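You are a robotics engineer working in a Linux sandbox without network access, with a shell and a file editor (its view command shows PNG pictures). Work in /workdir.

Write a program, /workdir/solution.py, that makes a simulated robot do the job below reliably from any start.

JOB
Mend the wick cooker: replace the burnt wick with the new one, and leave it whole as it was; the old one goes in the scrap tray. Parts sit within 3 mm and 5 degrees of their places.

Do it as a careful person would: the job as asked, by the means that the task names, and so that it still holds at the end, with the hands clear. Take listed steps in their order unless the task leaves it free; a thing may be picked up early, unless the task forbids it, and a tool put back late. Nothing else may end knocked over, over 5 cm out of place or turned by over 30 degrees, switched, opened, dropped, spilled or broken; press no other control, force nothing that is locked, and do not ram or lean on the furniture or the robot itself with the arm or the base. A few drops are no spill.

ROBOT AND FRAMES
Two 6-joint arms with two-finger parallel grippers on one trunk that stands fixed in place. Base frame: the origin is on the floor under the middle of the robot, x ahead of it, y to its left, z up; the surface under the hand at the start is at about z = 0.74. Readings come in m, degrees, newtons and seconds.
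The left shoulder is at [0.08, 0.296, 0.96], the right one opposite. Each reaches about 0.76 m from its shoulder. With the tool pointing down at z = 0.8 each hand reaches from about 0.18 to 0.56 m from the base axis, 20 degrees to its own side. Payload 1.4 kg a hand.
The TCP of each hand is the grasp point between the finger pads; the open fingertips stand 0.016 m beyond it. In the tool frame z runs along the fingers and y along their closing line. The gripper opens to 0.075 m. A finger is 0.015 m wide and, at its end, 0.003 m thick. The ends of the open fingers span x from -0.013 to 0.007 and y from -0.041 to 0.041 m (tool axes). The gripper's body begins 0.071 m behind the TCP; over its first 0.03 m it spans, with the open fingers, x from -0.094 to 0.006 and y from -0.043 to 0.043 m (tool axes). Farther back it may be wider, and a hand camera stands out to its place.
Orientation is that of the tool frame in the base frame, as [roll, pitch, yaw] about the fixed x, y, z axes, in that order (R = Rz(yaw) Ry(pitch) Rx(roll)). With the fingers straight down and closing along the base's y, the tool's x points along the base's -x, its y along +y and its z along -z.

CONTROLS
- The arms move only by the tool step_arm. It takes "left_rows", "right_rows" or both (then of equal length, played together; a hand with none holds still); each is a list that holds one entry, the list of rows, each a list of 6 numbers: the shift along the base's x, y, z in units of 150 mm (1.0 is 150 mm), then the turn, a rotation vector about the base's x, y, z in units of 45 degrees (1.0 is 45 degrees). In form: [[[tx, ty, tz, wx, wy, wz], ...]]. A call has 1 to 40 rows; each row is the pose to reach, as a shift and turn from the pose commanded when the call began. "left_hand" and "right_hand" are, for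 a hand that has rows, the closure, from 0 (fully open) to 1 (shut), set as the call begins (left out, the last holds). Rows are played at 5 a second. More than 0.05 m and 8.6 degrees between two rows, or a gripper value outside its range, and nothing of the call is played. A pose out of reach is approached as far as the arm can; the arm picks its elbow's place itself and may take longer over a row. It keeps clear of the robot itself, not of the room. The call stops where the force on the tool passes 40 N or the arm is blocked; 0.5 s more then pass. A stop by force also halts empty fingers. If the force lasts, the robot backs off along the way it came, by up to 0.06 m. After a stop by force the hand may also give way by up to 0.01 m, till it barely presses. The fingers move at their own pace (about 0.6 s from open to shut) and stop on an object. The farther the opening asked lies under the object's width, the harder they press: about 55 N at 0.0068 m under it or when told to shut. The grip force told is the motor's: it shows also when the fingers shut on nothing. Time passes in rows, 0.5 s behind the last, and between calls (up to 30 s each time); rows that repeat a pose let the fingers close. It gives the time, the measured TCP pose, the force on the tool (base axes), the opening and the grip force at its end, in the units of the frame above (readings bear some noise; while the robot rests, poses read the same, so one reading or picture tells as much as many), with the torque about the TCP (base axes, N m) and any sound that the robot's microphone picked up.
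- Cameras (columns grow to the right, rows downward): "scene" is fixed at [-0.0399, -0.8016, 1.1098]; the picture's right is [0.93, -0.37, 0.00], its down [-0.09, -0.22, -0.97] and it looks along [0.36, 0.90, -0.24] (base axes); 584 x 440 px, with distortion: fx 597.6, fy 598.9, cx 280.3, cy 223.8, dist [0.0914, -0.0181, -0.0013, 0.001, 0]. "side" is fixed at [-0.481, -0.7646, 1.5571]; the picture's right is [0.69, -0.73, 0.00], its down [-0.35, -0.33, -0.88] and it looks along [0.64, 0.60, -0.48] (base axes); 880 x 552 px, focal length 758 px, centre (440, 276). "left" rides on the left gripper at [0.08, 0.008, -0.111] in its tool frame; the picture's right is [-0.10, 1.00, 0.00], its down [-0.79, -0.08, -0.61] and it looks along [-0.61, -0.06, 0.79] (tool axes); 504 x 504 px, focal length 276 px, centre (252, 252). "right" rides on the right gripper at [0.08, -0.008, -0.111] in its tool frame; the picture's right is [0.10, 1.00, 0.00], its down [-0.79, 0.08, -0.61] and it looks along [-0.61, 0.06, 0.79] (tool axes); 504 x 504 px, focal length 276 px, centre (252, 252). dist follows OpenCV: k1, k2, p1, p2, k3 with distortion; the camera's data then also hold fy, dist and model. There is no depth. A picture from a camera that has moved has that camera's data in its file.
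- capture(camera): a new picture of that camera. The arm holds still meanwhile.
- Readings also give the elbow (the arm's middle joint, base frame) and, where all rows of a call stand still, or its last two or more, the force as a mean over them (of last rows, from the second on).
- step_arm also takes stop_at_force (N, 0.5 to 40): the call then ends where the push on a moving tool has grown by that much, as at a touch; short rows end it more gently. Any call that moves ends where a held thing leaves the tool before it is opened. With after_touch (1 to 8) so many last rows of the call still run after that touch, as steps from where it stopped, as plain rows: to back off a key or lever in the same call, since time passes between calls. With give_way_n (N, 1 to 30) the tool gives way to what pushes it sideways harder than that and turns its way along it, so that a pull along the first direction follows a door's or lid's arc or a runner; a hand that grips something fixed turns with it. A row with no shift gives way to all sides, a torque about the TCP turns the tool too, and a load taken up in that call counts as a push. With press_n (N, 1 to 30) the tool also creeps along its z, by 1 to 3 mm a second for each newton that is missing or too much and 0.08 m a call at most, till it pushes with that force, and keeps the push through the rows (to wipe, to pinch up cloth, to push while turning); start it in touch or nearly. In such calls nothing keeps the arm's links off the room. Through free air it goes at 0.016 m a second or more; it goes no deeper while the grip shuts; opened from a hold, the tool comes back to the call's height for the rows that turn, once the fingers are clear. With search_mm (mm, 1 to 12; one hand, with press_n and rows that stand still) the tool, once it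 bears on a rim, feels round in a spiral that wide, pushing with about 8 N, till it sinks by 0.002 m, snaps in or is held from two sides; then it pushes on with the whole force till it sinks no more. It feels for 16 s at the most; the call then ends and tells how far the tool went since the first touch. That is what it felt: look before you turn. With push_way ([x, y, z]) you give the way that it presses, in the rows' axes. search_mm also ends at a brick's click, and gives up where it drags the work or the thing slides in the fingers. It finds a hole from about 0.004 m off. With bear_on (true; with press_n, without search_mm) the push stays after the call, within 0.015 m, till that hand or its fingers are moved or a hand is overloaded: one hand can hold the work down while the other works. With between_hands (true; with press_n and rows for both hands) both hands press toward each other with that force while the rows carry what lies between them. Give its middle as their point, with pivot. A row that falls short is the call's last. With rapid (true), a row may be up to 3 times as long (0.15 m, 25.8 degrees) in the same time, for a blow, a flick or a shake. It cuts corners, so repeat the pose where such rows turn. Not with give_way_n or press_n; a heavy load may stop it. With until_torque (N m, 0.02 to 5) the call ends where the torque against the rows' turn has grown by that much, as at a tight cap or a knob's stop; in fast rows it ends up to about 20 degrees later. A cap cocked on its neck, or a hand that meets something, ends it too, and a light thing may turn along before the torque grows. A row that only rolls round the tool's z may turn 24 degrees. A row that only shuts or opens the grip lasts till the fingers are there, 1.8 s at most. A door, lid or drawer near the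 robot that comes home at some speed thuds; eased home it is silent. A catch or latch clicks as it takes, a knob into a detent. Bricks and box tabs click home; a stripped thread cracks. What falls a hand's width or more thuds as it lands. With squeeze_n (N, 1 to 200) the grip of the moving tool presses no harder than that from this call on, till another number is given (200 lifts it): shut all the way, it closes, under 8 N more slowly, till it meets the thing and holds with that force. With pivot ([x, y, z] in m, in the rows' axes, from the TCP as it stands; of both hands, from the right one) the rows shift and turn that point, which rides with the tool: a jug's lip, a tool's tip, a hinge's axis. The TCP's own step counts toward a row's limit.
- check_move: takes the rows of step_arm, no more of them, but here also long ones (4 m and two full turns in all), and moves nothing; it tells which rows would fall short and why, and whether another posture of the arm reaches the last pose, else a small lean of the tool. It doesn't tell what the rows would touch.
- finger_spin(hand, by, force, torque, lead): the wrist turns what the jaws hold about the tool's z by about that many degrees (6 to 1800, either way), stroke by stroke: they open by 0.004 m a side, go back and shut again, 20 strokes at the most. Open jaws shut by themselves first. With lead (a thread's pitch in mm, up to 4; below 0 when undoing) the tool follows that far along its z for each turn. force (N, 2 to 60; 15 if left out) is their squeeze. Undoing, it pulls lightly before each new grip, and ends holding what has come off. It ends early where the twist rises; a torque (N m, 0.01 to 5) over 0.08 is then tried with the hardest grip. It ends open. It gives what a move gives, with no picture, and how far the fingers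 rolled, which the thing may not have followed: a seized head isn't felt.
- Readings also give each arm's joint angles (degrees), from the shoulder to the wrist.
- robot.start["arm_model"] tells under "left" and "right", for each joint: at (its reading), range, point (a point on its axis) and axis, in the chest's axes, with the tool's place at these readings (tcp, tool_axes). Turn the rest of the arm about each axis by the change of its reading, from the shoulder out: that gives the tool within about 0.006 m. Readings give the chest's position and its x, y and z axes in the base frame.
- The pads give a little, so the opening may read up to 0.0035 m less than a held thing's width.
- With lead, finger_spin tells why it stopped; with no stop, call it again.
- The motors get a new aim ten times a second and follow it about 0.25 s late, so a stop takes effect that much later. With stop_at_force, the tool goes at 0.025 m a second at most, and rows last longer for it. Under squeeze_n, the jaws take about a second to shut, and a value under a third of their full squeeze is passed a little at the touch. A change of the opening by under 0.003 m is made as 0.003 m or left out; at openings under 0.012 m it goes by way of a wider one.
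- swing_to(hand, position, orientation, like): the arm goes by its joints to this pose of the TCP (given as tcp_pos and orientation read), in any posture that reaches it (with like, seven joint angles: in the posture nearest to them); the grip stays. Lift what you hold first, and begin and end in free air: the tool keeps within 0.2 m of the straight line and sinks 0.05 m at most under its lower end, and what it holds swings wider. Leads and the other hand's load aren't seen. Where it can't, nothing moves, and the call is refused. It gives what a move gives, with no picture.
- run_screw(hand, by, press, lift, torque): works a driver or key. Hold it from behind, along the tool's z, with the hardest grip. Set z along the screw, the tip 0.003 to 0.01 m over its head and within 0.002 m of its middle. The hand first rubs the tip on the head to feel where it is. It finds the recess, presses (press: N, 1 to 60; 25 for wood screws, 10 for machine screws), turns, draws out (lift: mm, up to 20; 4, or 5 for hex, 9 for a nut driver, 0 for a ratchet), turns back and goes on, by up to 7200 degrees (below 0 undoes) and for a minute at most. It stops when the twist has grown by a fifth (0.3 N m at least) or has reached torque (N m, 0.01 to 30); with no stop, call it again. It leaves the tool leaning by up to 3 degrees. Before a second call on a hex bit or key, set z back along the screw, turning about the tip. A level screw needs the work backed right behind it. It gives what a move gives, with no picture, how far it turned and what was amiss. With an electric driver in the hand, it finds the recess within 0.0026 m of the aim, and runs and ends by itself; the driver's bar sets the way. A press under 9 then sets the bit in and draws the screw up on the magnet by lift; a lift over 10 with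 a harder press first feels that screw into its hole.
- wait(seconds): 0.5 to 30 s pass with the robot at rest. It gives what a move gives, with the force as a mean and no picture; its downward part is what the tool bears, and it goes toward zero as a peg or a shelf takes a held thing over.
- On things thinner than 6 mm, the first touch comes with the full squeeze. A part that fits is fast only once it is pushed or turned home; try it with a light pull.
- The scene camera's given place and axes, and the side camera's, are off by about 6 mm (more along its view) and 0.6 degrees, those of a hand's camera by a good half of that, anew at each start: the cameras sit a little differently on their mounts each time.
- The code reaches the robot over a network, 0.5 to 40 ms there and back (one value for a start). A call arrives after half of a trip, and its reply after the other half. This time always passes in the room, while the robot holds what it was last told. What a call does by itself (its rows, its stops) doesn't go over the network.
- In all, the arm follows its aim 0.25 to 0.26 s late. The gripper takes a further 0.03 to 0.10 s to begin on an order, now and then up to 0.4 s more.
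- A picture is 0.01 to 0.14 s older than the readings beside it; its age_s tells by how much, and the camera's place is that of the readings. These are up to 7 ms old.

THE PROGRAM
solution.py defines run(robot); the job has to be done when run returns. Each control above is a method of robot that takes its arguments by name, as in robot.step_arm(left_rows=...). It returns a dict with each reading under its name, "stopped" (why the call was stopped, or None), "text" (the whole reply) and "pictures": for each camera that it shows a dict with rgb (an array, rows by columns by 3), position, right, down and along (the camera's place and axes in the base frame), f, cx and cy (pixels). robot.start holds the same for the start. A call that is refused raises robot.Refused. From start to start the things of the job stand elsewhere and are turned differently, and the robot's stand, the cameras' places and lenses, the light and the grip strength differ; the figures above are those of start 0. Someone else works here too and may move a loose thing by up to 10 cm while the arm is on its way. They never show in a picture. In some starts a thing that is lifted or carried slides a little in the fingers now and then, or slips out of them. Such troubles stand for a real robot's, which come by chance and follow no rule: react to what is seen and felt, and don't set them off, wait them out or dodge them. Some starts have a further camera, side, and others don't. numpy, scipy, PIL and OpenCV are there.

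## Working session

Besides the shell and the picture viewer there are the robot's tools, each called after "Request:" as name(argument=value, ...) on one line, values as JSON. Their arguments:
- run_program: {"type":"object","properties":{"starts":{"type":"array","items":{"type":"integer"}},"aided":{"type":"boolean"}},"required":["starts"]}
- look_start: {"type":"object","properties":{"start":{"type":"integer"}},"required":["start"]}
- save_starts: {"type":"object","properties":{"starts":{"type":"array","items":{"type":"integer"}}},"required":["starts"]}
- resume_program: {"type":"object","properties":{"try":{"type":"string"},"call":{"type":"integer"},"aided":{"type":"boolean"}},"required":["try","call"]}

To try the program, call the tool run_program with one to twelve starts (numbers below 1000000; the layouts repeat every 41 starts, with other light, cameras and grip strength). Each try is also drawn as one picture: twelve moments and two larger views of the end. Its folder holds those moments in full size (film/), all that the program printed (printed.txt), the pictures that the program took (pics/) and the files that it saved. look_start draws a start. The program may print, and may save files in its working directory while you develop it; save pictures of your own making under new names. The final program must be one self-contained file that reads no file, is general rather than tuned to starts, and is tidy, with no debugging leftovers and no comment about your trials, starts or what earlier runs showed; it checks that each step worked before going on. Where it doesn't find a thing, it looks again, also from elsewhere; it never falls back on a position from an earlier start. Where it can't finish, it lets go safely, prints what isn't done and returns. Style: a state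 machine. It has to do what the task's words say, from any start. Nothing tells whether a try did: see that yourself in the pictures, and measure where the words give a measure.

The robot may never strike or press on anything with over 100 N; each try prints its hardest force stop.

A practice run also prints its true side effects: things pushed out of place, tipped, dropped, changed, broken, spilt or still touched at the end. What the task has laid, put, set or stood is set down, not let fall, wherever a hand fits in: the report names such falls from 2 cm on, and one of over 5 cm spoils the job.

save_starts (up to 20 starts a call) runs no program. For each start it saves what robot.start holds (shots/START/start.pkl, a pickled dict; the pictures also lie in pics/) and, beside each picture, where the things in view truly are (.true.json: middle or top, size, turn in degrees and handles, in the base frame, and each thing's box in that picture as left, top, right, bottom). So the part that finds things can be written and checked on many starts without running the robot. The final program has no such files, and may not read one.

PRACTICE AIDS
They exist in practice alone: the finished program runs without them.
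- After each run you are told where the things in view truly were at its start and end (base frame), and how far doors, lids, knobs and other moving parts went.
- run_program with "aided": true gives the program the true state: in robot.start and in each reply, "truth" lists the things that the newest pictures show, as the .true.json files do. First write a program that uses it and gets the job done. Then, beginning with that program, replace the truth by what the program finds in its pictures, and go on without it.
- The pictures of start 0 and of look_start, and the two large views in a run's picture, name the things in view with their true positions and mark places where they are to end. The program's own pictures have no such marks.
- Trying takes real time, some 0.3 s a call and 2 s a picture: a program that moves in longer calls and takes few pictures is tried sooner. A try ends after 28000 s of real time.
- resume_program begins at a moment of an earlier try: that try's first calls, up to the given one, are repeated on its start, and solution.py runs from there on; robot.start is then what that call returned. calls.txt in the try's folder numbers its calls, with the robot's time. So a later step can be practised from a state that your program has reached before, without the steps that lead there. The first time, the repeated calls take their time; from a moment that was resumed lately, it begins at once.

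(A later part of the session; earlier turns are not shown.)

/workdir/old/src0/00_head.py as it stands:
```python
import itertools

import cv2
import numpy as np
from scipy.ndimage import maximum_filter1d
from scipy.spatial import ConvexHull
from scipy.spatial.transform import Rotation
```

```bash
cd /workdir && wc -l src/*.py && cat src/00_head.py src/25_parts.py
```

```text
   28 src/00_head.py
  106 src/10_geom.py
  129 src/20_shape.py
  197 src/25_parts.py
  294 src/30_view.py
   51 src/40_chain.py
  189 src/45_arm.py
  219 src/50_scene.py
  207 src/60_plan.py
  234 src/70_skills.py
  149 src/80_job.py
 1803 total
import collections
import contextlib
import functools
import itertools

import cv2
import numpy as np
from scipy.linalg import block_diag
from scipy.ndimage import maximum_filter1d
from scipy.spatial import ConvexHull
from scipy.spatial.transform import Rotation

TABLE = 0.74            # height of the table top
TABLE_MIDDLE = (0.45, 0.0)
OPEN = 0.075            # widest opening of a gripper

# The cooker, measured from the middle of its foot; its control knob points along -y.
DECK = 0.055
COLLAR_TOP = 0.069
TUBE_TOP = 0.099
LEG_TOP = 0.140
PIN_TOP = 0.152
LEG_CIRCLE = 0.0791
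LEG_ANGLES = (90, 210, 330)
BAR_ANGLES = (30, 150, 270)
TRAY_SIZE = np.array([0.150, 0.120, 0.028])
TRAY_FLOOR = 0.004

# ---------------------------------------------------------------- the things of the job

def cooker_shape():
    shape = Shape()
    shape.wall(0.095, 0.0044, 0.095, 0.0482)
    shape.wall(0.095, 0.0482, 0.089, DECK)
    shape.wall(0.0225, DECK, 0.0225, 0.0958)
    shape.wall(0.0225, 0.0958, 0.0185, TUBE_TOP)
    for radius, z in ((0.095, 0.0044), (0.095, 0.026), (0.095, 0.0482), (0.089, DECK),
                      (0.0225, DECK), (0.0225, 0.0958), (0.0185, TUBE_TOP)):
        shape.circle(radius, z)
    shape.tube(0.0416, 0.046, DECK, COLLAR_TOP)
    for angle in LEG_ANGLES:
        leg = pose(polar(LEG_CIRCLE, angle))
        shape.tube(0, 0.0063, DECK, LEG_TOP, leg)
        shape.wall(0.0038, LEG_TOP, 0.0038, 0.1497, leg)
        shape.wall(0.0038, 0.1497, 0.0019, PIN_TOP, leg)
        shape.circle(0.0019, PIN_TOP, leg)
    shape.tube(0, 0.0119, DECK, 0.064, pose(polar(0.0682, 31)))
    spindle = pose([0, 0, 0.0623], rot([np.pi / 2, 0, 0]))
    shape.wall(0.0012, 0.046, 0.0012, 0.104, spindle)
    shape.tube(0, 0.0128, 0.104, 0.110, spindle)
    return shape


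def support_shape():
    shape = Shape()
    shape.tube(0.068, 0.090, 0, 0.0058)
    for angle in BAR_ANGLES:
        bar = pose(rotation=rot_z(angle))
        shape.box([0, -0.0032, 0.0183], [0.0889, 0.0032, 0.0333], bar)
        shape.box([0.0681, -0.0032, 0.0058], [0.0889, 0.0032, 0.0193], bar)
    for angle in LEG_ANGLES:
        shape.circle(0.0043, 0.0063, pose(polar(LEG_CIRCLE, angle)))
    return shape


def chimney_shape():
    shape = Shape()
    shape.tube(0.0353, 0.0391, 0, 0.0795)
    shape.tube(0, 0.0181, 0.079, 0.0795)
    shape.tube(0, 0.0076, 0.0795, 0.099)
    for angle in (0, 120, 240):
        shape.box([0.0171, -0.003, 0.079], [0.0363, 0.003, 0.0795], pose(rotation=rot_z(angle)))
    return shape


def wick_shape():
    shape = Shape()
    shape.tube(0.0231, 0.028, 0, 0.050)
    for z in (0.0281, 0.0333, 0.0347):
        shape.circle(0.028, z)
    return shape


def tray_shape():
    shape = Shape()
    corner, wall, height = 0.014, 0.004, TRAY_SIZE[2]
    for quarter in range(4):
        side = pose(rotation=rot_z(90 * quarter))
        x, y = np.roll(TRAY_SIZE[:2], quarter) / 2
        for inset, z in ((wall, 0.001), (0, height), (wall, height)):
            shape.line(*apply(side, [[x - inset, corner - y, z], [x - inset, y - corner, z]]))
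            shape.circle(corner - inset, z, side @ pose([x - corner, y - corner, 0]), np.pi / 2)
        shape.hull(apply(side, box_corners([x - wall, corner / 2 - y, 0], [x, y - corner / 2, height])))
    shape.hull(box_corners([*(wall - TRAY_SIZE[:2] / 2), 0], [*(TRAY_SIZE[:2] / 2 - wall), TRAY_FLOOR]))
    return shape


def finger_edges(opening, side, frame):
    """The finger edges that a hand's own camera sees, put into the given frame."""
    corners = 0.001 * np.array([
        [6.52, 2.08, 15.94], [6.37, 7.21, -11.63], [6.62, 22.1, -47.73], [5.56, -0.54, 14.48], [-5.39, 0.07, 15.96],
        [-17.28, 0.03, 2.25], [-56.04, 2.37, -42.27], [9.4, 2.71, -62.97], [7.17, 22.44, -61.43]])
    shape = Shape()
    shape.SPACING = 0.0015
    for sign in (-1, 1):
        finger = apply(frame, (corners + [0, opening / 2, 0]) * [1, sign, 1])
        heel = [(7, 8)] if (sign < 0) == (side == "left") else []
        for i, j in [(0, 1), (1, 2), (3, 4), (4, 5), (5, 6), (3, 7), (0, 3)] + heel:
            shape.line(finger[i], finger[j])
    return shape


@functools.lru_cache(None)
def hand_shape(opening, margin=0.0):
    """The fingers and the gripper's body, in the tool frame."""
    shape = Shape()
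    outline = [(6.5, 16, 2.5), (-5.5, 16, 2.5), (7, -48, 22.5), (9, -63, 23), (-56, -42, 12), (-76, -63, 23)]
    finger = 0.001 * np.array([[x, y, z] for x, z, thickness in outline for y in (0, thickness)])
    finger += margin * np.sign(finger - [0, 0.001, 0])
    for sign in (-1, 1):
        shape.hull((finger + [0, opening / 2, 0]) * [1, sign, 1])
    half = max(0.048, opening / 2 + 0.024) + margin
    shape.hull(box_corners([-0.094, -half, -0.105], [0.010, half, -0.062 + margin]))
    shape.wall(0.042, -0.23, 0.042, -0.105, pose([-0.042, 0, 0]))
    return shape


def camera_shape():
    """The hand camera and its stalk, in the tool frame."""
    shape = Shape()
    shape.hull(np.vstack([box_corners([0.068, -0.026, -0.135], [0.103, 0.026, -0.098]),
                          box_corners([-0.01, -0.01, -0.18], [0, 0.01, -0.15])]))
    return shape


def trunk_shape():
    """The shelf on which the arms stand."""
    shape = Shape()
    shape.hull(box_corners([-0.05, -0.42, 0.84], [0.15, 0.42, 0.895]))
    return shape


def is_green(rgb, _):
    return (rgb[..., 1] > 1.25 * rgb[..., 0] + 4) & (rgb[..., 1] > rgb[..., 2])


def is_red(rgb, _):
    return rgb[..., 0] > 1.5 * np.maximum(rgb[..., 1], rgb[..., 2]) + 10


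def is_pale(rgb, white):
    return rgb.min(axis=-1) > 0.45 * white


def is_dark(rgb, white):
    return rgb.mean(axis=-1) < 0.55 * white


def is_brass(rgb, _):
    return rgb[..., 0] > 1.45 * rgb[..., 2] + 4


class Thing:
    """A thing and where it is believed to be: on the table, on another thing or in a hand.

    marks: points of it that have the given colour; period: the turn after which it looks the same, 0 if it is round."""

    def __init__(self, name, shape, colour=None, marks=None, period=360):
        self.name, self.shape = name, shape
        self.colour, self.marks, self.period = colour, marks, period
        self.parent, self.local = None, None
        self.last_seen = None

    @property
    def radius(self):
        return np.linalg.norm(self.shape.points[:, :2], axis=1).max()

    @property
    def known(self):
        return self.local is not None and (not isinstance(self.parent, Thing) or self.parent.known)

    @property
    def place(self):
        return self.local if self.parent is None else self.parent.place @ self.local

    def relative(self, place):
        local = place if self.parent is None else inverse(self.parent.place) @ place
        return pose(local[:3, 3], squared(local[:3, :3]))

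    def put(self, place, parent=None):
        self.parent = parent
        self.local = self.relative(place)

    def lose(self):
        self.last_seen = self.place
        self.parent, self.local = None, None

    def lineage(self):
        """The thing itself and all that carries it."""
        if isinstance(self.parent, Thing):
            return [self, *self.parent.lineage()]
        return [self] if self.parent is None else [self, self.parent]


class Part(Thing):
    """A part of the cooker that comes off.

    pad: the height at which it is pinched; width: what it measures there; opening and force: of the fingers.
    seat, entry, clear: the height of its foot over the cooker's when it sits, first engages and is drawn free."""

    def __init__(self, *looks, weight, pad, width, opening, force, seat, entry, clear):
        super().__init__(*looks)
        self.weight, self.pad, self.width, self.opening, self.force = weight, pad, width, opening, force
        self.seat, self.entry, self.clear = seat, entry, clear
        self.top = self.shape.points[:, 2].max()

    def grasp(self, heading, lean, along=0.0):
        """The tool's pose in the part's frame."""
        return pose(polar(along, heading, self.pad), tool_rotation(heading, lean)) @ pose([0, 0, -0.009])

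    def fills(self, opening):
        """Whether fingers shut to this opening have the part between them."""
        return self.width / 2 < opening < self.width + 0.006
```

```bash
cd /workdir && cat src/20_shape.py src/30_view.py
```

```text
# ---------------------------------------------------------------- shapes

class Shape:
    """A rigid thing as its creases, its round walls (for outlines) and the solids that hide things."""

    SPACING = 0.003
    COARSE = 0.015
    SKIN = 0.0003

    def __init__(self):
        self.points, self.tangents = np.zeros((0, 3)), np.zeros((0, 3))
        self.walls, self.tubes, self.hulls = [], [], []
        self.cloud = np.zeros((0, 3))

    def crease(self, points, tangents):
        self.points = np.vstack([self.points, points])
        self.tangents = np.vstack([self.tangents, np.broadcast_to(tangents, points.shape)])

    def line(self, a, b):
        a, b = np.asarray(a, float), np.asarray(b, float)
        n = max(1, round(np.linalg.norm(b - a) / self.SPACING))
        self.crease(a + np.outer((np.arange(n) + 0.5) / n, b - a), unit(b - a))

    def circle(self, radius, z, frame=np.eye(4), sweep=2 * np.pi):
        n = max(8, round(sweep * radius / self.SPACING))
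        a = sweep * (np.arange(n) + 0.5) / n
        self.crease(apply(frame, np.c_[radius * np.cos(a), radius * np.sin(a), np.full(n, z)]),
                    np.c_[-np.sin(a), np.cos(a), np.zeros(n)] @ frame[:3, :3].T)

    def wall(self, r0, z0, r1, z1, frame=np.eye(4), bore=0.0):
        """A cylinder or cone about the frame's z, solid down to the bore."""
        self.walls.append((frame, r0, z0, r1, z1, max(1, round((z1 - z0) / self.SPACING * 1.5))))
        self.tubes.append((inverse(frame), bore, min(r0, r1), z0, z1))
        for share in np.linspace(0, 1, 2 + int((z1 - z0) / self.COARSE)):
            radius = r0 + share * (r1 - r0)
            ring = ring_points(radius, z0 + share * (z1 - z0), 4 + int(6 * radius / self.COARSE))
            self.cloud = np.vstack([self.cloud, apply(frame, ring)])

    def tube(self, bore, radius, z0, z1, frame=np.eye(4)):
        self.wall(radius, z0, radius, z1, frame, bore)
        for r in (bore, radius):
            if r > 0:
                self.circle(r, z0, frame)
                self.circle(r, z1, frame)

    def hull(self, corners):
        solid = ConvexHull(corners)
        self.hulls.append(np.unique(solid.equations.round(7), axis=0))
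        for i, j in {pair for face in solid.simplices for pair in itertools.combinations(sorted(face), 2)}:
            a, b = solid.points[[i, j]]
            self.cloud = np.vstack([self.cloud, np.linspace(a, b, 2 + int(np.linalg.norm(b - a) / self.COARSE))])

    def box(self, low, high, frame=np.eye(4)):
        corners = apply(frame, box_corners(low, high))
        for i, j in itertools.combinations(range(8), 2):
            if i ^ j in (1, 2, 4):
                self.line(corners[i], corners[j])
        self.hull(corners)

    def edges(self, eye):
        """Points and tangents of all creases and of the outlines seen from the eye (own frame)."""
        points, tangents = [self.points], [self.tangents]
        for frame, r0, z0, r1, z1, n in self.walls:
            e = apply(inverse(frame), eye)
            cosine = (r0 + (e[2] - z0) * (r1 - r0) / (z1 - z0)) / max(np.hypot(e[0], e[1]), 1e-6)
            if abs(cosine) >= 1:
                continue
            along = (np.arange(n) + 0.5) / n
            for side in (-1, 1):
                angle = bearing(e) + side * np.degrees(np.arccos(cosine))
                a, b = apply(frame, [polar(r0, angle, z0), polar(r1, angle, z1)])
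                points.append(a + np.outer(along, b - a))
                tangents.append(np.tile(unit(b - a), (n, 1)))
        return np.vstack(points), np.vstack(tangents)

    def hides(self, eye, points):
        """Which of the points this shape hides from the eye (all in its own frame)."""
        hidden = np.zeros(len(points), bool)
        skin = self.SKIN
        with np.errstate(divide="ignore", invalid="ignore"):
            for frame, bore, radius, z0, z1 in self.tubes:
                e = apply(frame, eye)
                d = apply(frame, points) - e
                ta, tb = (z0 + skin - e[2]) / d[:, 2], (z1 - skin - e[2]) / d[:, 2]
                enter, leave = np.maximum(np.minimum(ta, tb), 0), np.minimum(np.maximum(ta, tb), 1)
                a = d[:, 0] ** 2 + d[:, 1] ** 2
                middle = -(d[:, :2] @ e[:2]) / a
                miss = e[:2] @ e[:2] - middle ** 2 * a
                half = np.sqrt(((radius - skin) ** 2 - miss) / a)
                enter, leave = np.maximum(enter, middle - half), np.minimum(leave, middle + half)
                hit = enter < leave
                if bore > 0:
                    half = np.sqrt(((bore + skin) ** 2 - miss) / a)
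                    hit &= ~((enter > middle - half) & (leave < middle + half))
                hidden |= hit
            for planes in self.hulls:
                outside = planes[:, :3] @ eye + planes[:, 3] + skin
                rate = (points - eye) @ planes[:, :3].T
                t = -outside / rate
                enter = np.where(rate < 0, t, 0).max(axis=1, initial=0)
                leave = np.where(rate >= 0, t, 1).min(axis=1, initial=1)
                hidden |= enter < leave
        return hidden


    def distance(self, points):
        """A lower bound of how far the nearest of the points (own frame) is from the solids."""
        nearest = np.inf
        for frame, bore, radius, z0, z1 in self.tubes:
            p = apply(frame, points)
            r = np.hypot(p[:, 0], p[:, 1])
            radial = np.maximum(r - radius, bore - r if bore > 0 else -1.0)
            axial = np.maximum(z0 - p[:, 2], p[:, 2] - z1)
            outside = np.hypot(np.maximum(radial, 0), np.maximum(axial, 0))
            nearest = min(nearest, (outside + np.minimum(np.maximum(radial, axial), 0)).min())
        for planes in self.hulls:
            nearest = min(nearest, (points @ planes[:, :3].T + planes[:, 3]).max(axis=1).min())
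        return nearest


def gap(shape, place, other, other_place, enough=0.04):
    """The room between two placed shapes, measured up to enough."""
    room = enough
    between = inverse(other_place) @ place
    for points, solid in ((apply(between, shape.cloud), other), (apply(inverse(between), other.cloud), shape)):
        near = ((points > solid.cloud.min(axis=0) - enough) & (points < solid.cloud.max(axis=0) + enough)).all(axis=1)
        if near.any():
            room = min(room, solid.distance(points[near]))
    return room
# ---------------------------------------------------------------- pictures and fitting

class View:
    """A picture from a hand's camera, which follows the arm's calibration."""

    def __init__(self, picture, arm, things):
        self.arm, self.things = arm, things
        self.rgb = np.ascontiguousarray(picture["rgb"][:, :, :3], np.float32)
        self.height, self.width = self.rgb.shape[:2]
        self.focal = float(picture["f"])
        self.centre = np.array([picture["cx"], picture["cy"]], float) - 0.5
        self.smooth = cv2.GaussianBlur(self.rgb, (0, 0), 0.6)
        self.white = float(np.percentile(self.rgb[:self.height // 2].mean(axis=-1), 85))
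        self.hand = hand_shape(round(arm.opening, 3), 0.0015)
        self.update()

    def update(self):
        self.camera = self.arm.place @ self.arm.mount
        self.eye = self.camera[:3, 3]

    def project(self, points):
        c = (points - self.eye) @ self.camera[:3, :3]
        return c[..., :2] / np.maximum(c[..., 2:], 1e-3) * self.focal + self.centre

    def gradient(self, points, normals):
        """How fast each point's pixel moves along its normal as the point moves."""
        c = (points - self.eye) @ self.camera[:3, :3]
        depth = np.maximum(c[:, 2:], 1e-3)
        return np.c_[normals, -(normals * c[:, :2] / depth).sum(axis=1)] @ self.camera[:3, :3].T * self.focal / depth

    def inside(self, pixels, margin=2):
        return ((pixels >= margin) & (pixels <= np.array([self.width, self.height]) - 1 - margin)).all(axis=-1)

    def sees(self, points, ignore=None):
        """Which points lie in the picture with neither the hand nor a known thing before them."""
        seen = self.inside(self.project(points)) & ((points - self.eye) @ self.camera[:3, 2] > 0.02)
        solids = [(thing.shape, thing.place) for thing in self.things if thing.known and ignore not in thing.lineage()]
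        for shape, place in solids + ([(self.hand, self.arm.place)] if self.hand else []):
            back = inverse(place)
            seen[seen] = ~shape.hides(apply(back, self.eye), apply(back, points[seen]))
        return seen

    def sample(self, pixels, image=None):
        pixels = np.asarray(pixels, np.float32)
        grid = pixels.reshape(len(pixels), -1, 2)
        values = cv2.remap(self.smooth if image is None else image, grid[..., 0], grid[..., 1], cv2.INTER_LINEAR)
        return values.reshape(pixels.shape[:-1] + values.shape[2:])

    def outline(self, thing):
        """The thing's visible edge points (own frame), their pixels and pixel normals."""
        place = thing.place
        points, tangents = thing.shape.edges(apply(inverse(place), self.eye))
        keep = self.sees(apply(place, points))
        points, tangents = points[keep], tangents[keep]
        pixels = self.project(apply(place, points))
        along = self.project(apply(place, points + 1e-4 * tangents)) - pixels
        return points, pixels, unit(along)[:, ::-1] * [1, -1]

    def edge_candidates(self, pixels, normals, reach, count=4):
        """Offsets along each normal at which the picture has an edge, and how clear each is (0 to 1)."""
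        steps = np.arange(-reach - 1.5, reach + 1.6, 0.5)
        line = pixels[:, None] + steps[None, :, None] * normals[:, None]
        side = (normals[:, ::-1] * [1, -1])[:, None]
        before, middle, after = (self.sample(line + k * side) for k in (-1.2, 0, 1.2))
        profile = (before + middle + after) / 3
        across = np.linalg.norm(profile[:, 2:] - profile[:, :-2], axis=-1)
        lengthwise = np.linalg.norm(after - before, axis=-1)[:, 1:-1] / 2.4
        level = profile[:, 1:-1].mean(axis=-1)
        a, b, c = across[:, :-2], across[:, 1:-1], across[:, 2:]
        strength = np.maximum(b - 1.5 * lengthwise[:, 1:-1], 0) / (3 + 0.06 * level[:, 1:-1])
        strength *= (b > a) & (b >= c) & (b > 0.4 * maximum_filter1d(across, 11, axis=1)[:, 1:-1])
        strength *= self.inside(line[:, 2:-2], 3)
        offsets = steps[2:-2] + 0.25 * (a - c) / np.minimum(a - 2 * b + c, -1e-6)
        best = np.argsort(-strength, axis=1)[:, :count]
        strength = np.take_along_axis(strength, best, 1)
        offsets = np.clip(np.take_along_axis(offsets, best, 1), -reach - 1, reach + 1)
        return offsets, strength ** 2 / (1 + strength ** 2)

    def match(self, thing):
        """The share of the thing's outline that lies on edges; nothing if too little of it shows."""
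        _, pixels, normals = self.outline(thing)
        if len(pixels) < 25:
            return 0.0
        offsets, strength = self.edge_candidates(pixels, normals, 3)
        return float((strength * (np.abs(offsets) < 1.2)).max(axis=1).mean())

    def wrong_colour(self, thing):
        marks = apply(thing.place, thing.marks)
        marks = marks[self.sees(marks)]
        return len(marks) >= 4 and thing.colour(self.sample(self.project(marks)), self.white).mean() < 0.4

    def shown(self, thing):
        """The share of the thing that is in the picture and behind nothing else."""
        return self.sees(apply(thing.place, thing.shape.points[::4]), ignore=thing).mean()

    def patches(self):
        """Labels for the smooth stretches that have the colour of the picture's bright upper half: the table."""
        log = np.log(cv2.GaussianBlur(self.rgb, (0, 0), 1.3) + 8)
        light = log.mean(axis=-1)
        tint = log - light[..., None]
        slope = np.hypot(*(np.linalg.norm(cv2.Sobel(log, cv2.CV_32F, *order, scale=1 / 8), axis=-1)
                           for order in ((1, 0), (0, 1))))
        low, high = np.percentile(light[:self.height // 2], (70, 95))
        typical = (light >= low) & (light <= high) & (np.arange(self.height) < self.height // 2)[:, None]
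        alike = np.linalg.norm(tint - np.median(tint[typical], axis=0), axis=-1) < 0.1
        alike &= (light > low - 0.55) & (slope < max(0.026, 3 * np.median(slope[typical])))
        alike = cv2.morphologyEx(alike.astype(np.uint8), cv2.MORPH_OPEN, np.ones((5, 5)))
        _, labels, stats, _ = cv2.connectedComponentsWithStats(alike, connectivity=4)
        return labels * (stats[:, cv2.CC_STAT_AREA] > 600)[labels]

    def edge_maps(self):
        """For eight directions of the normal, how clear an edge lies near each pixel, less the clutter around."""
        gx, gy = (cv2.Sobel(self.smooth, cv2.CV_32F, *order, scale=1 / 8) for order in ((1, 0), (0, 1)))
        scale = 3 + 0.06 * self.smooth.mean(axis=-1)
        maps = []
        for angle in np.arange(8) * np.pi / 8:
            c, s = float(np.cos(angle)), float(np.sin(angle))
            across, lengthwise = np.linalg.norm(gx * c + gy * s, axis=-1), np.linalg.norm(gy * c - gx * s, axis=-1)
            strength = (np.maximum(across - 1.5 * lengthwise, 0) / scale) ** 2
            near = cv2.GaussianBlur(cv2.dilate(strength / (1 + strength), np.ones((3, 3))), (0, 0), 1.0)
            maps.append(near - 0.7 * cv2.blur(near, (21, 21)))
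        return np.array(maps)

    def unexplained_edges(self):
        """The edge maps without the hand and without the outlines of the things that are known."""
        grid = np.dstack(np.meshgrid(np.arange(4, self.width, 8), np.arange(4, self.height, 8)))
        rays = np.dstack([(grid - self.centre) / self.focal, np.ones(grid.shape[:2])]).reshape(-1, 3)
        hand = self.hand.hides(self.arm.mount[:3, 3], apply(self.arm.mount, 0.25 * rays)).reshape(grid.shape[:2])
        taken = cv2.resize(hand.astype(np.uint8), (self.width, self.height), interpolation=cv2.INTER_NEAREST)
        for thing in self.things:
            for pixel in self.outline(thing)[1].round().astype(int) if thing.known else ():
                cv2.circle(taken, pixel.tolist(), 2, 1, -1)
        return self.edge_maps * (1 - taken)


WIDE = ((24, 12), (16, 8), (10, 5), (6, 3), (4, 1.5), (3, 0.8))
NARROW = WIDE[3:] + WIDE[-1:]
MIDDLING = WIDE[2:]


def spread(shift, lift, tilt, turn):
    """How far a thing may be from where it is believed: sideways, in height (m), tilted and turned (degrees)."""
    return np.r_[shift, shift, lift, np.radians([tilt, tilt, turn])]


class Fit:
    """Moves the free things, and the arm's joint offsets, till their outlines lie on the picture's edges.

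    The beliefs are left as they were until the fit is accepted."""

    def __init__(self, view, free, schedule, start=None):
        self.view, self.free = view, free
        arm = view.arm
        before = self.state()
        for thing, local in (start or {}).items():
            thing.local = local
        shown = [thing for thing in view.things if thing.known and any(t in free for t in thing.lineage())]
        prior = block_diag(np.linalg.inv(arm.doubt), *map(self.certainty, free))
        moved = np.zeros(len(prior))
        for reach, blur in schedule:
            outlines = [(thing, *view.outline(thing)) for thing in shown]
            edges = [(*item, *view.edge_candidates(*item[2:], reach)) for item in outlines if len(item[1])]
            for _ in range(3):
                information, pull = prior.copy(), -prior @ moved
                for thing, points, pixels, normals, offsets, strength in edges:
                    points = apply(thing.place, points)
                    misses = offsets - ((view.project(points) - pixels) * normals).sum(axis=1, keepdims=True)
                    weights = strength * np.exp(-0.5 * (misses / blur) ** 2)
                    weights /= (weights.sum(axis=1, keepdims=True) + 0.15) * 4 * blur ** 2
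                    slopes = self.slopes(thing, points, normals)
                    information += slopes.T @ (slopes * weights.sum(axis=1, keepdims=True))
                    pull += slopes.T @ (weights * misses).sum(axis=1)
                step = np.linalg.solve(information, pull)
                moved += step
                self.advance(step)
        self.matches = {thing: view.match(thing) for thing in shown}
        self.quality = min(self.matches[thing] for thing in free)
        self.shown = min(view.shown(thing) for thing in free)
        self.miscoloured = any(view.wrong_colour(thing) for thing in free if thing.colour)
        counts = [len(points) for _, points, _, _ in outlines]
        self.score = np.dot(list(self.matches.values()), counts) / max(sum(counts), 1)
        self.strain = np.abs(moved[6:] / np.concatenate(list(free.values()))).max()
        self.doubt = np.linalg.inv(information)[:6, :6]
        self.result = self.state()
        self.places = {thing: thing.place for thing in free}
        self.locals = {thing: thing.local for thing in free}
        self.restore(before)
        surprise = [np.linalg.norm(difference(self.locals[thing], thing.local) / free[thing]) for thing in free if thing.known]
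        self.merit = self.score - 0.025 * min(max(surprise, default=0), 4)

    def certainty(self, thing):
        """How firmly the thing is held where it starts; a round one isn't let spin."""
        axis = np.r_[0, 0, 0, thing.place[:3, 2]]
        return np.diag(self.free[thing] ** -2) + np.outer(axis, axis) * 1e6 * (not thing.period)

    def polished(self):
        """The fit, carried on from its result for as long as its start holds it back."""
        fit = self
        for _ in range(3):
            if fit.strain > 1.5:
                fit = Fit(self.view, self.free, MIDDLING, fit.locals)
        return max(self, fit, key=lambda either: either.score)

    def spun(self, thing):
        """Further fits, begun from this one's result with the thing turned about its axis."""
        starts = [self.locals[thing] @ pose(rotation=rot_z(turn)) for turn in (-24, -16, -8, 8, 16, 24)]
        return [Fit(self.view, self.free, NARROW, {**self.locals, thing: start}) for start in starts]

    def slopes(self, thing, points, normals):
        """How each edge point's pixel moves with each of the unknowns."""
        arm, lineage = self.view.arm, thing.lineage()
        gradient = self.view.gradient(points, normals)

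        def about(carrier):
            if carrier not in lineage and carrier is not arm:
                return np.zeros((len(points), 6))
            return np.c_[gradient, np.cross(points - carrier.place[:3, 3], gradient)]

        return np.hstack([-about(arm) @ arm.jacobian * (arm not in lineage), *map(about, self.free)])

    def advance(self, step):
        steps = step.reshape(-1, 6)
        places = [thing.relative(nudged(thing.place, change)) for thing, change in zip(self.free, steps[1:])]
        self.restore((self.view.arm.offsets + steps[0], places))

    def state(self):
        return self.view.arm.offsets, [thing.local for thing in self.free]

    def restore(self, state):
        self.view.arm.calibrate(state[0])
        for thing, local in zip(self.free, state[1]):
            thing.local = local
        self.view.update()

    def accept(self):
        self.restore(self.result)
        self.view.arm.doubt = self.doubt


def table_grid(step, centre, radius):
    """Points of the table's plane within the radius, in front of the robot."""
    ticks = step * np.arange(-round(radius / step), round(radius / step) + 1)
    points = np.array([[centre[0] + x, centre[1] + y, TABLE] for x in ticks for y in ticks
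                       if np.hypot(x, y) <= radius + step / 2])
    return points[(points[:, 0] > 0.08) & (points[:, 0] < 0.85)]


def best_apart(scored, count, apart=0.02):
    """The best of the (score, place) pairs, no two of them at the same spot."""
    chosen = []
    for _, place in sorted(scored, key=lambda pair: -pair[0]):
        if len(chosen) < count and all(np.linalg.norm(place[:3, 3] - other[:3, 3]) > apart for other in chosen):
            chosen.append(place)
    return chosen


def colour_guesses(view, thing, radius, height):
    """Spots where a drum of this size would cover much of the thing's colour and no bare table."""
    step = 0.005
    x, y = np.meshgrid(np.arange(0.1, 0.85, step), np.arange(-0.65, 0.65, step), indexing="ij")
    ticks = np.arange(-radius, radius + step / 2, step)
    disc = np.hypot(*np.meshgrid(ticks, ticks)) <= radius
    evidence = thing.colour(view.smooth, view.white).astype(np.float32) - (view.patches > 0)
    layers = [view.sample(view.project(np.stack([x, y, np.full_like(x, TABLE + z)], axis=-1)), evidence)
              for z in (0.005, height / 2, height)]
    score = cv2.filter2D(np.mean(layers, axis=0), -1, disc / disc.sum(), borderType=cv2.BORDER_CONSTANT)
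    peaks = (score == cv2.dilate(score, np.ones((15, 15)))) & (score > 0.15)
    return best_apart([(s, pose([*spot, TABLE])) for s, *spot in zip(score[peaks], x[peaks], y[peaks])], 2, radius)


def outline_guesses(view, thing, rests, centre, radius, count):
    """Places near the centre at which the thing, resting in one of the given ways, would explain the edges best."""
    ticks = np.linspace(-0.048, 0.048, 25)
    shifts = np.array([[x, y, 0] for x in ticks for y in ticks])
    edges, scored = view.unexplained_edges(), []
    spots = table_grid(0.096, centre, radius)
    for spot, rest in itertools.product(spots[view.inside(view.project(spots), -60)], rests):
        place = shifted(rest, spot)
        eye = apply(inverse(place), view.eye)
        points, tangents = thing.shape.edges(eye)
        facing = np.flatnonzero(~thing.shape.hides(eye, points))
        facing = facing[::1 + len(facing) // 120]
        points, ahead = apply(place, points[facing]), apply(place, points[facing] + 1e-4 * tangents[facing])
        along = view.project(ahead) - view.project(points)
        ways = np.round(np.arctan2(-along[:, 0], along[:, 1]) * 8 / np.pi).astype(int) % 8
        pixels = view.project(points + shifts[:, None]).round().astype(int)
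        inside = view.inside(pixels)
        scores = (edges[ways, pixels[..., 1] * inside, pixels[..., 0] * inside] * inside).mean(axis=1)
        scored.append((scores.max(), shifted(place, shifts[scores.argmax()])))
    return best_apart(scored, count)
```

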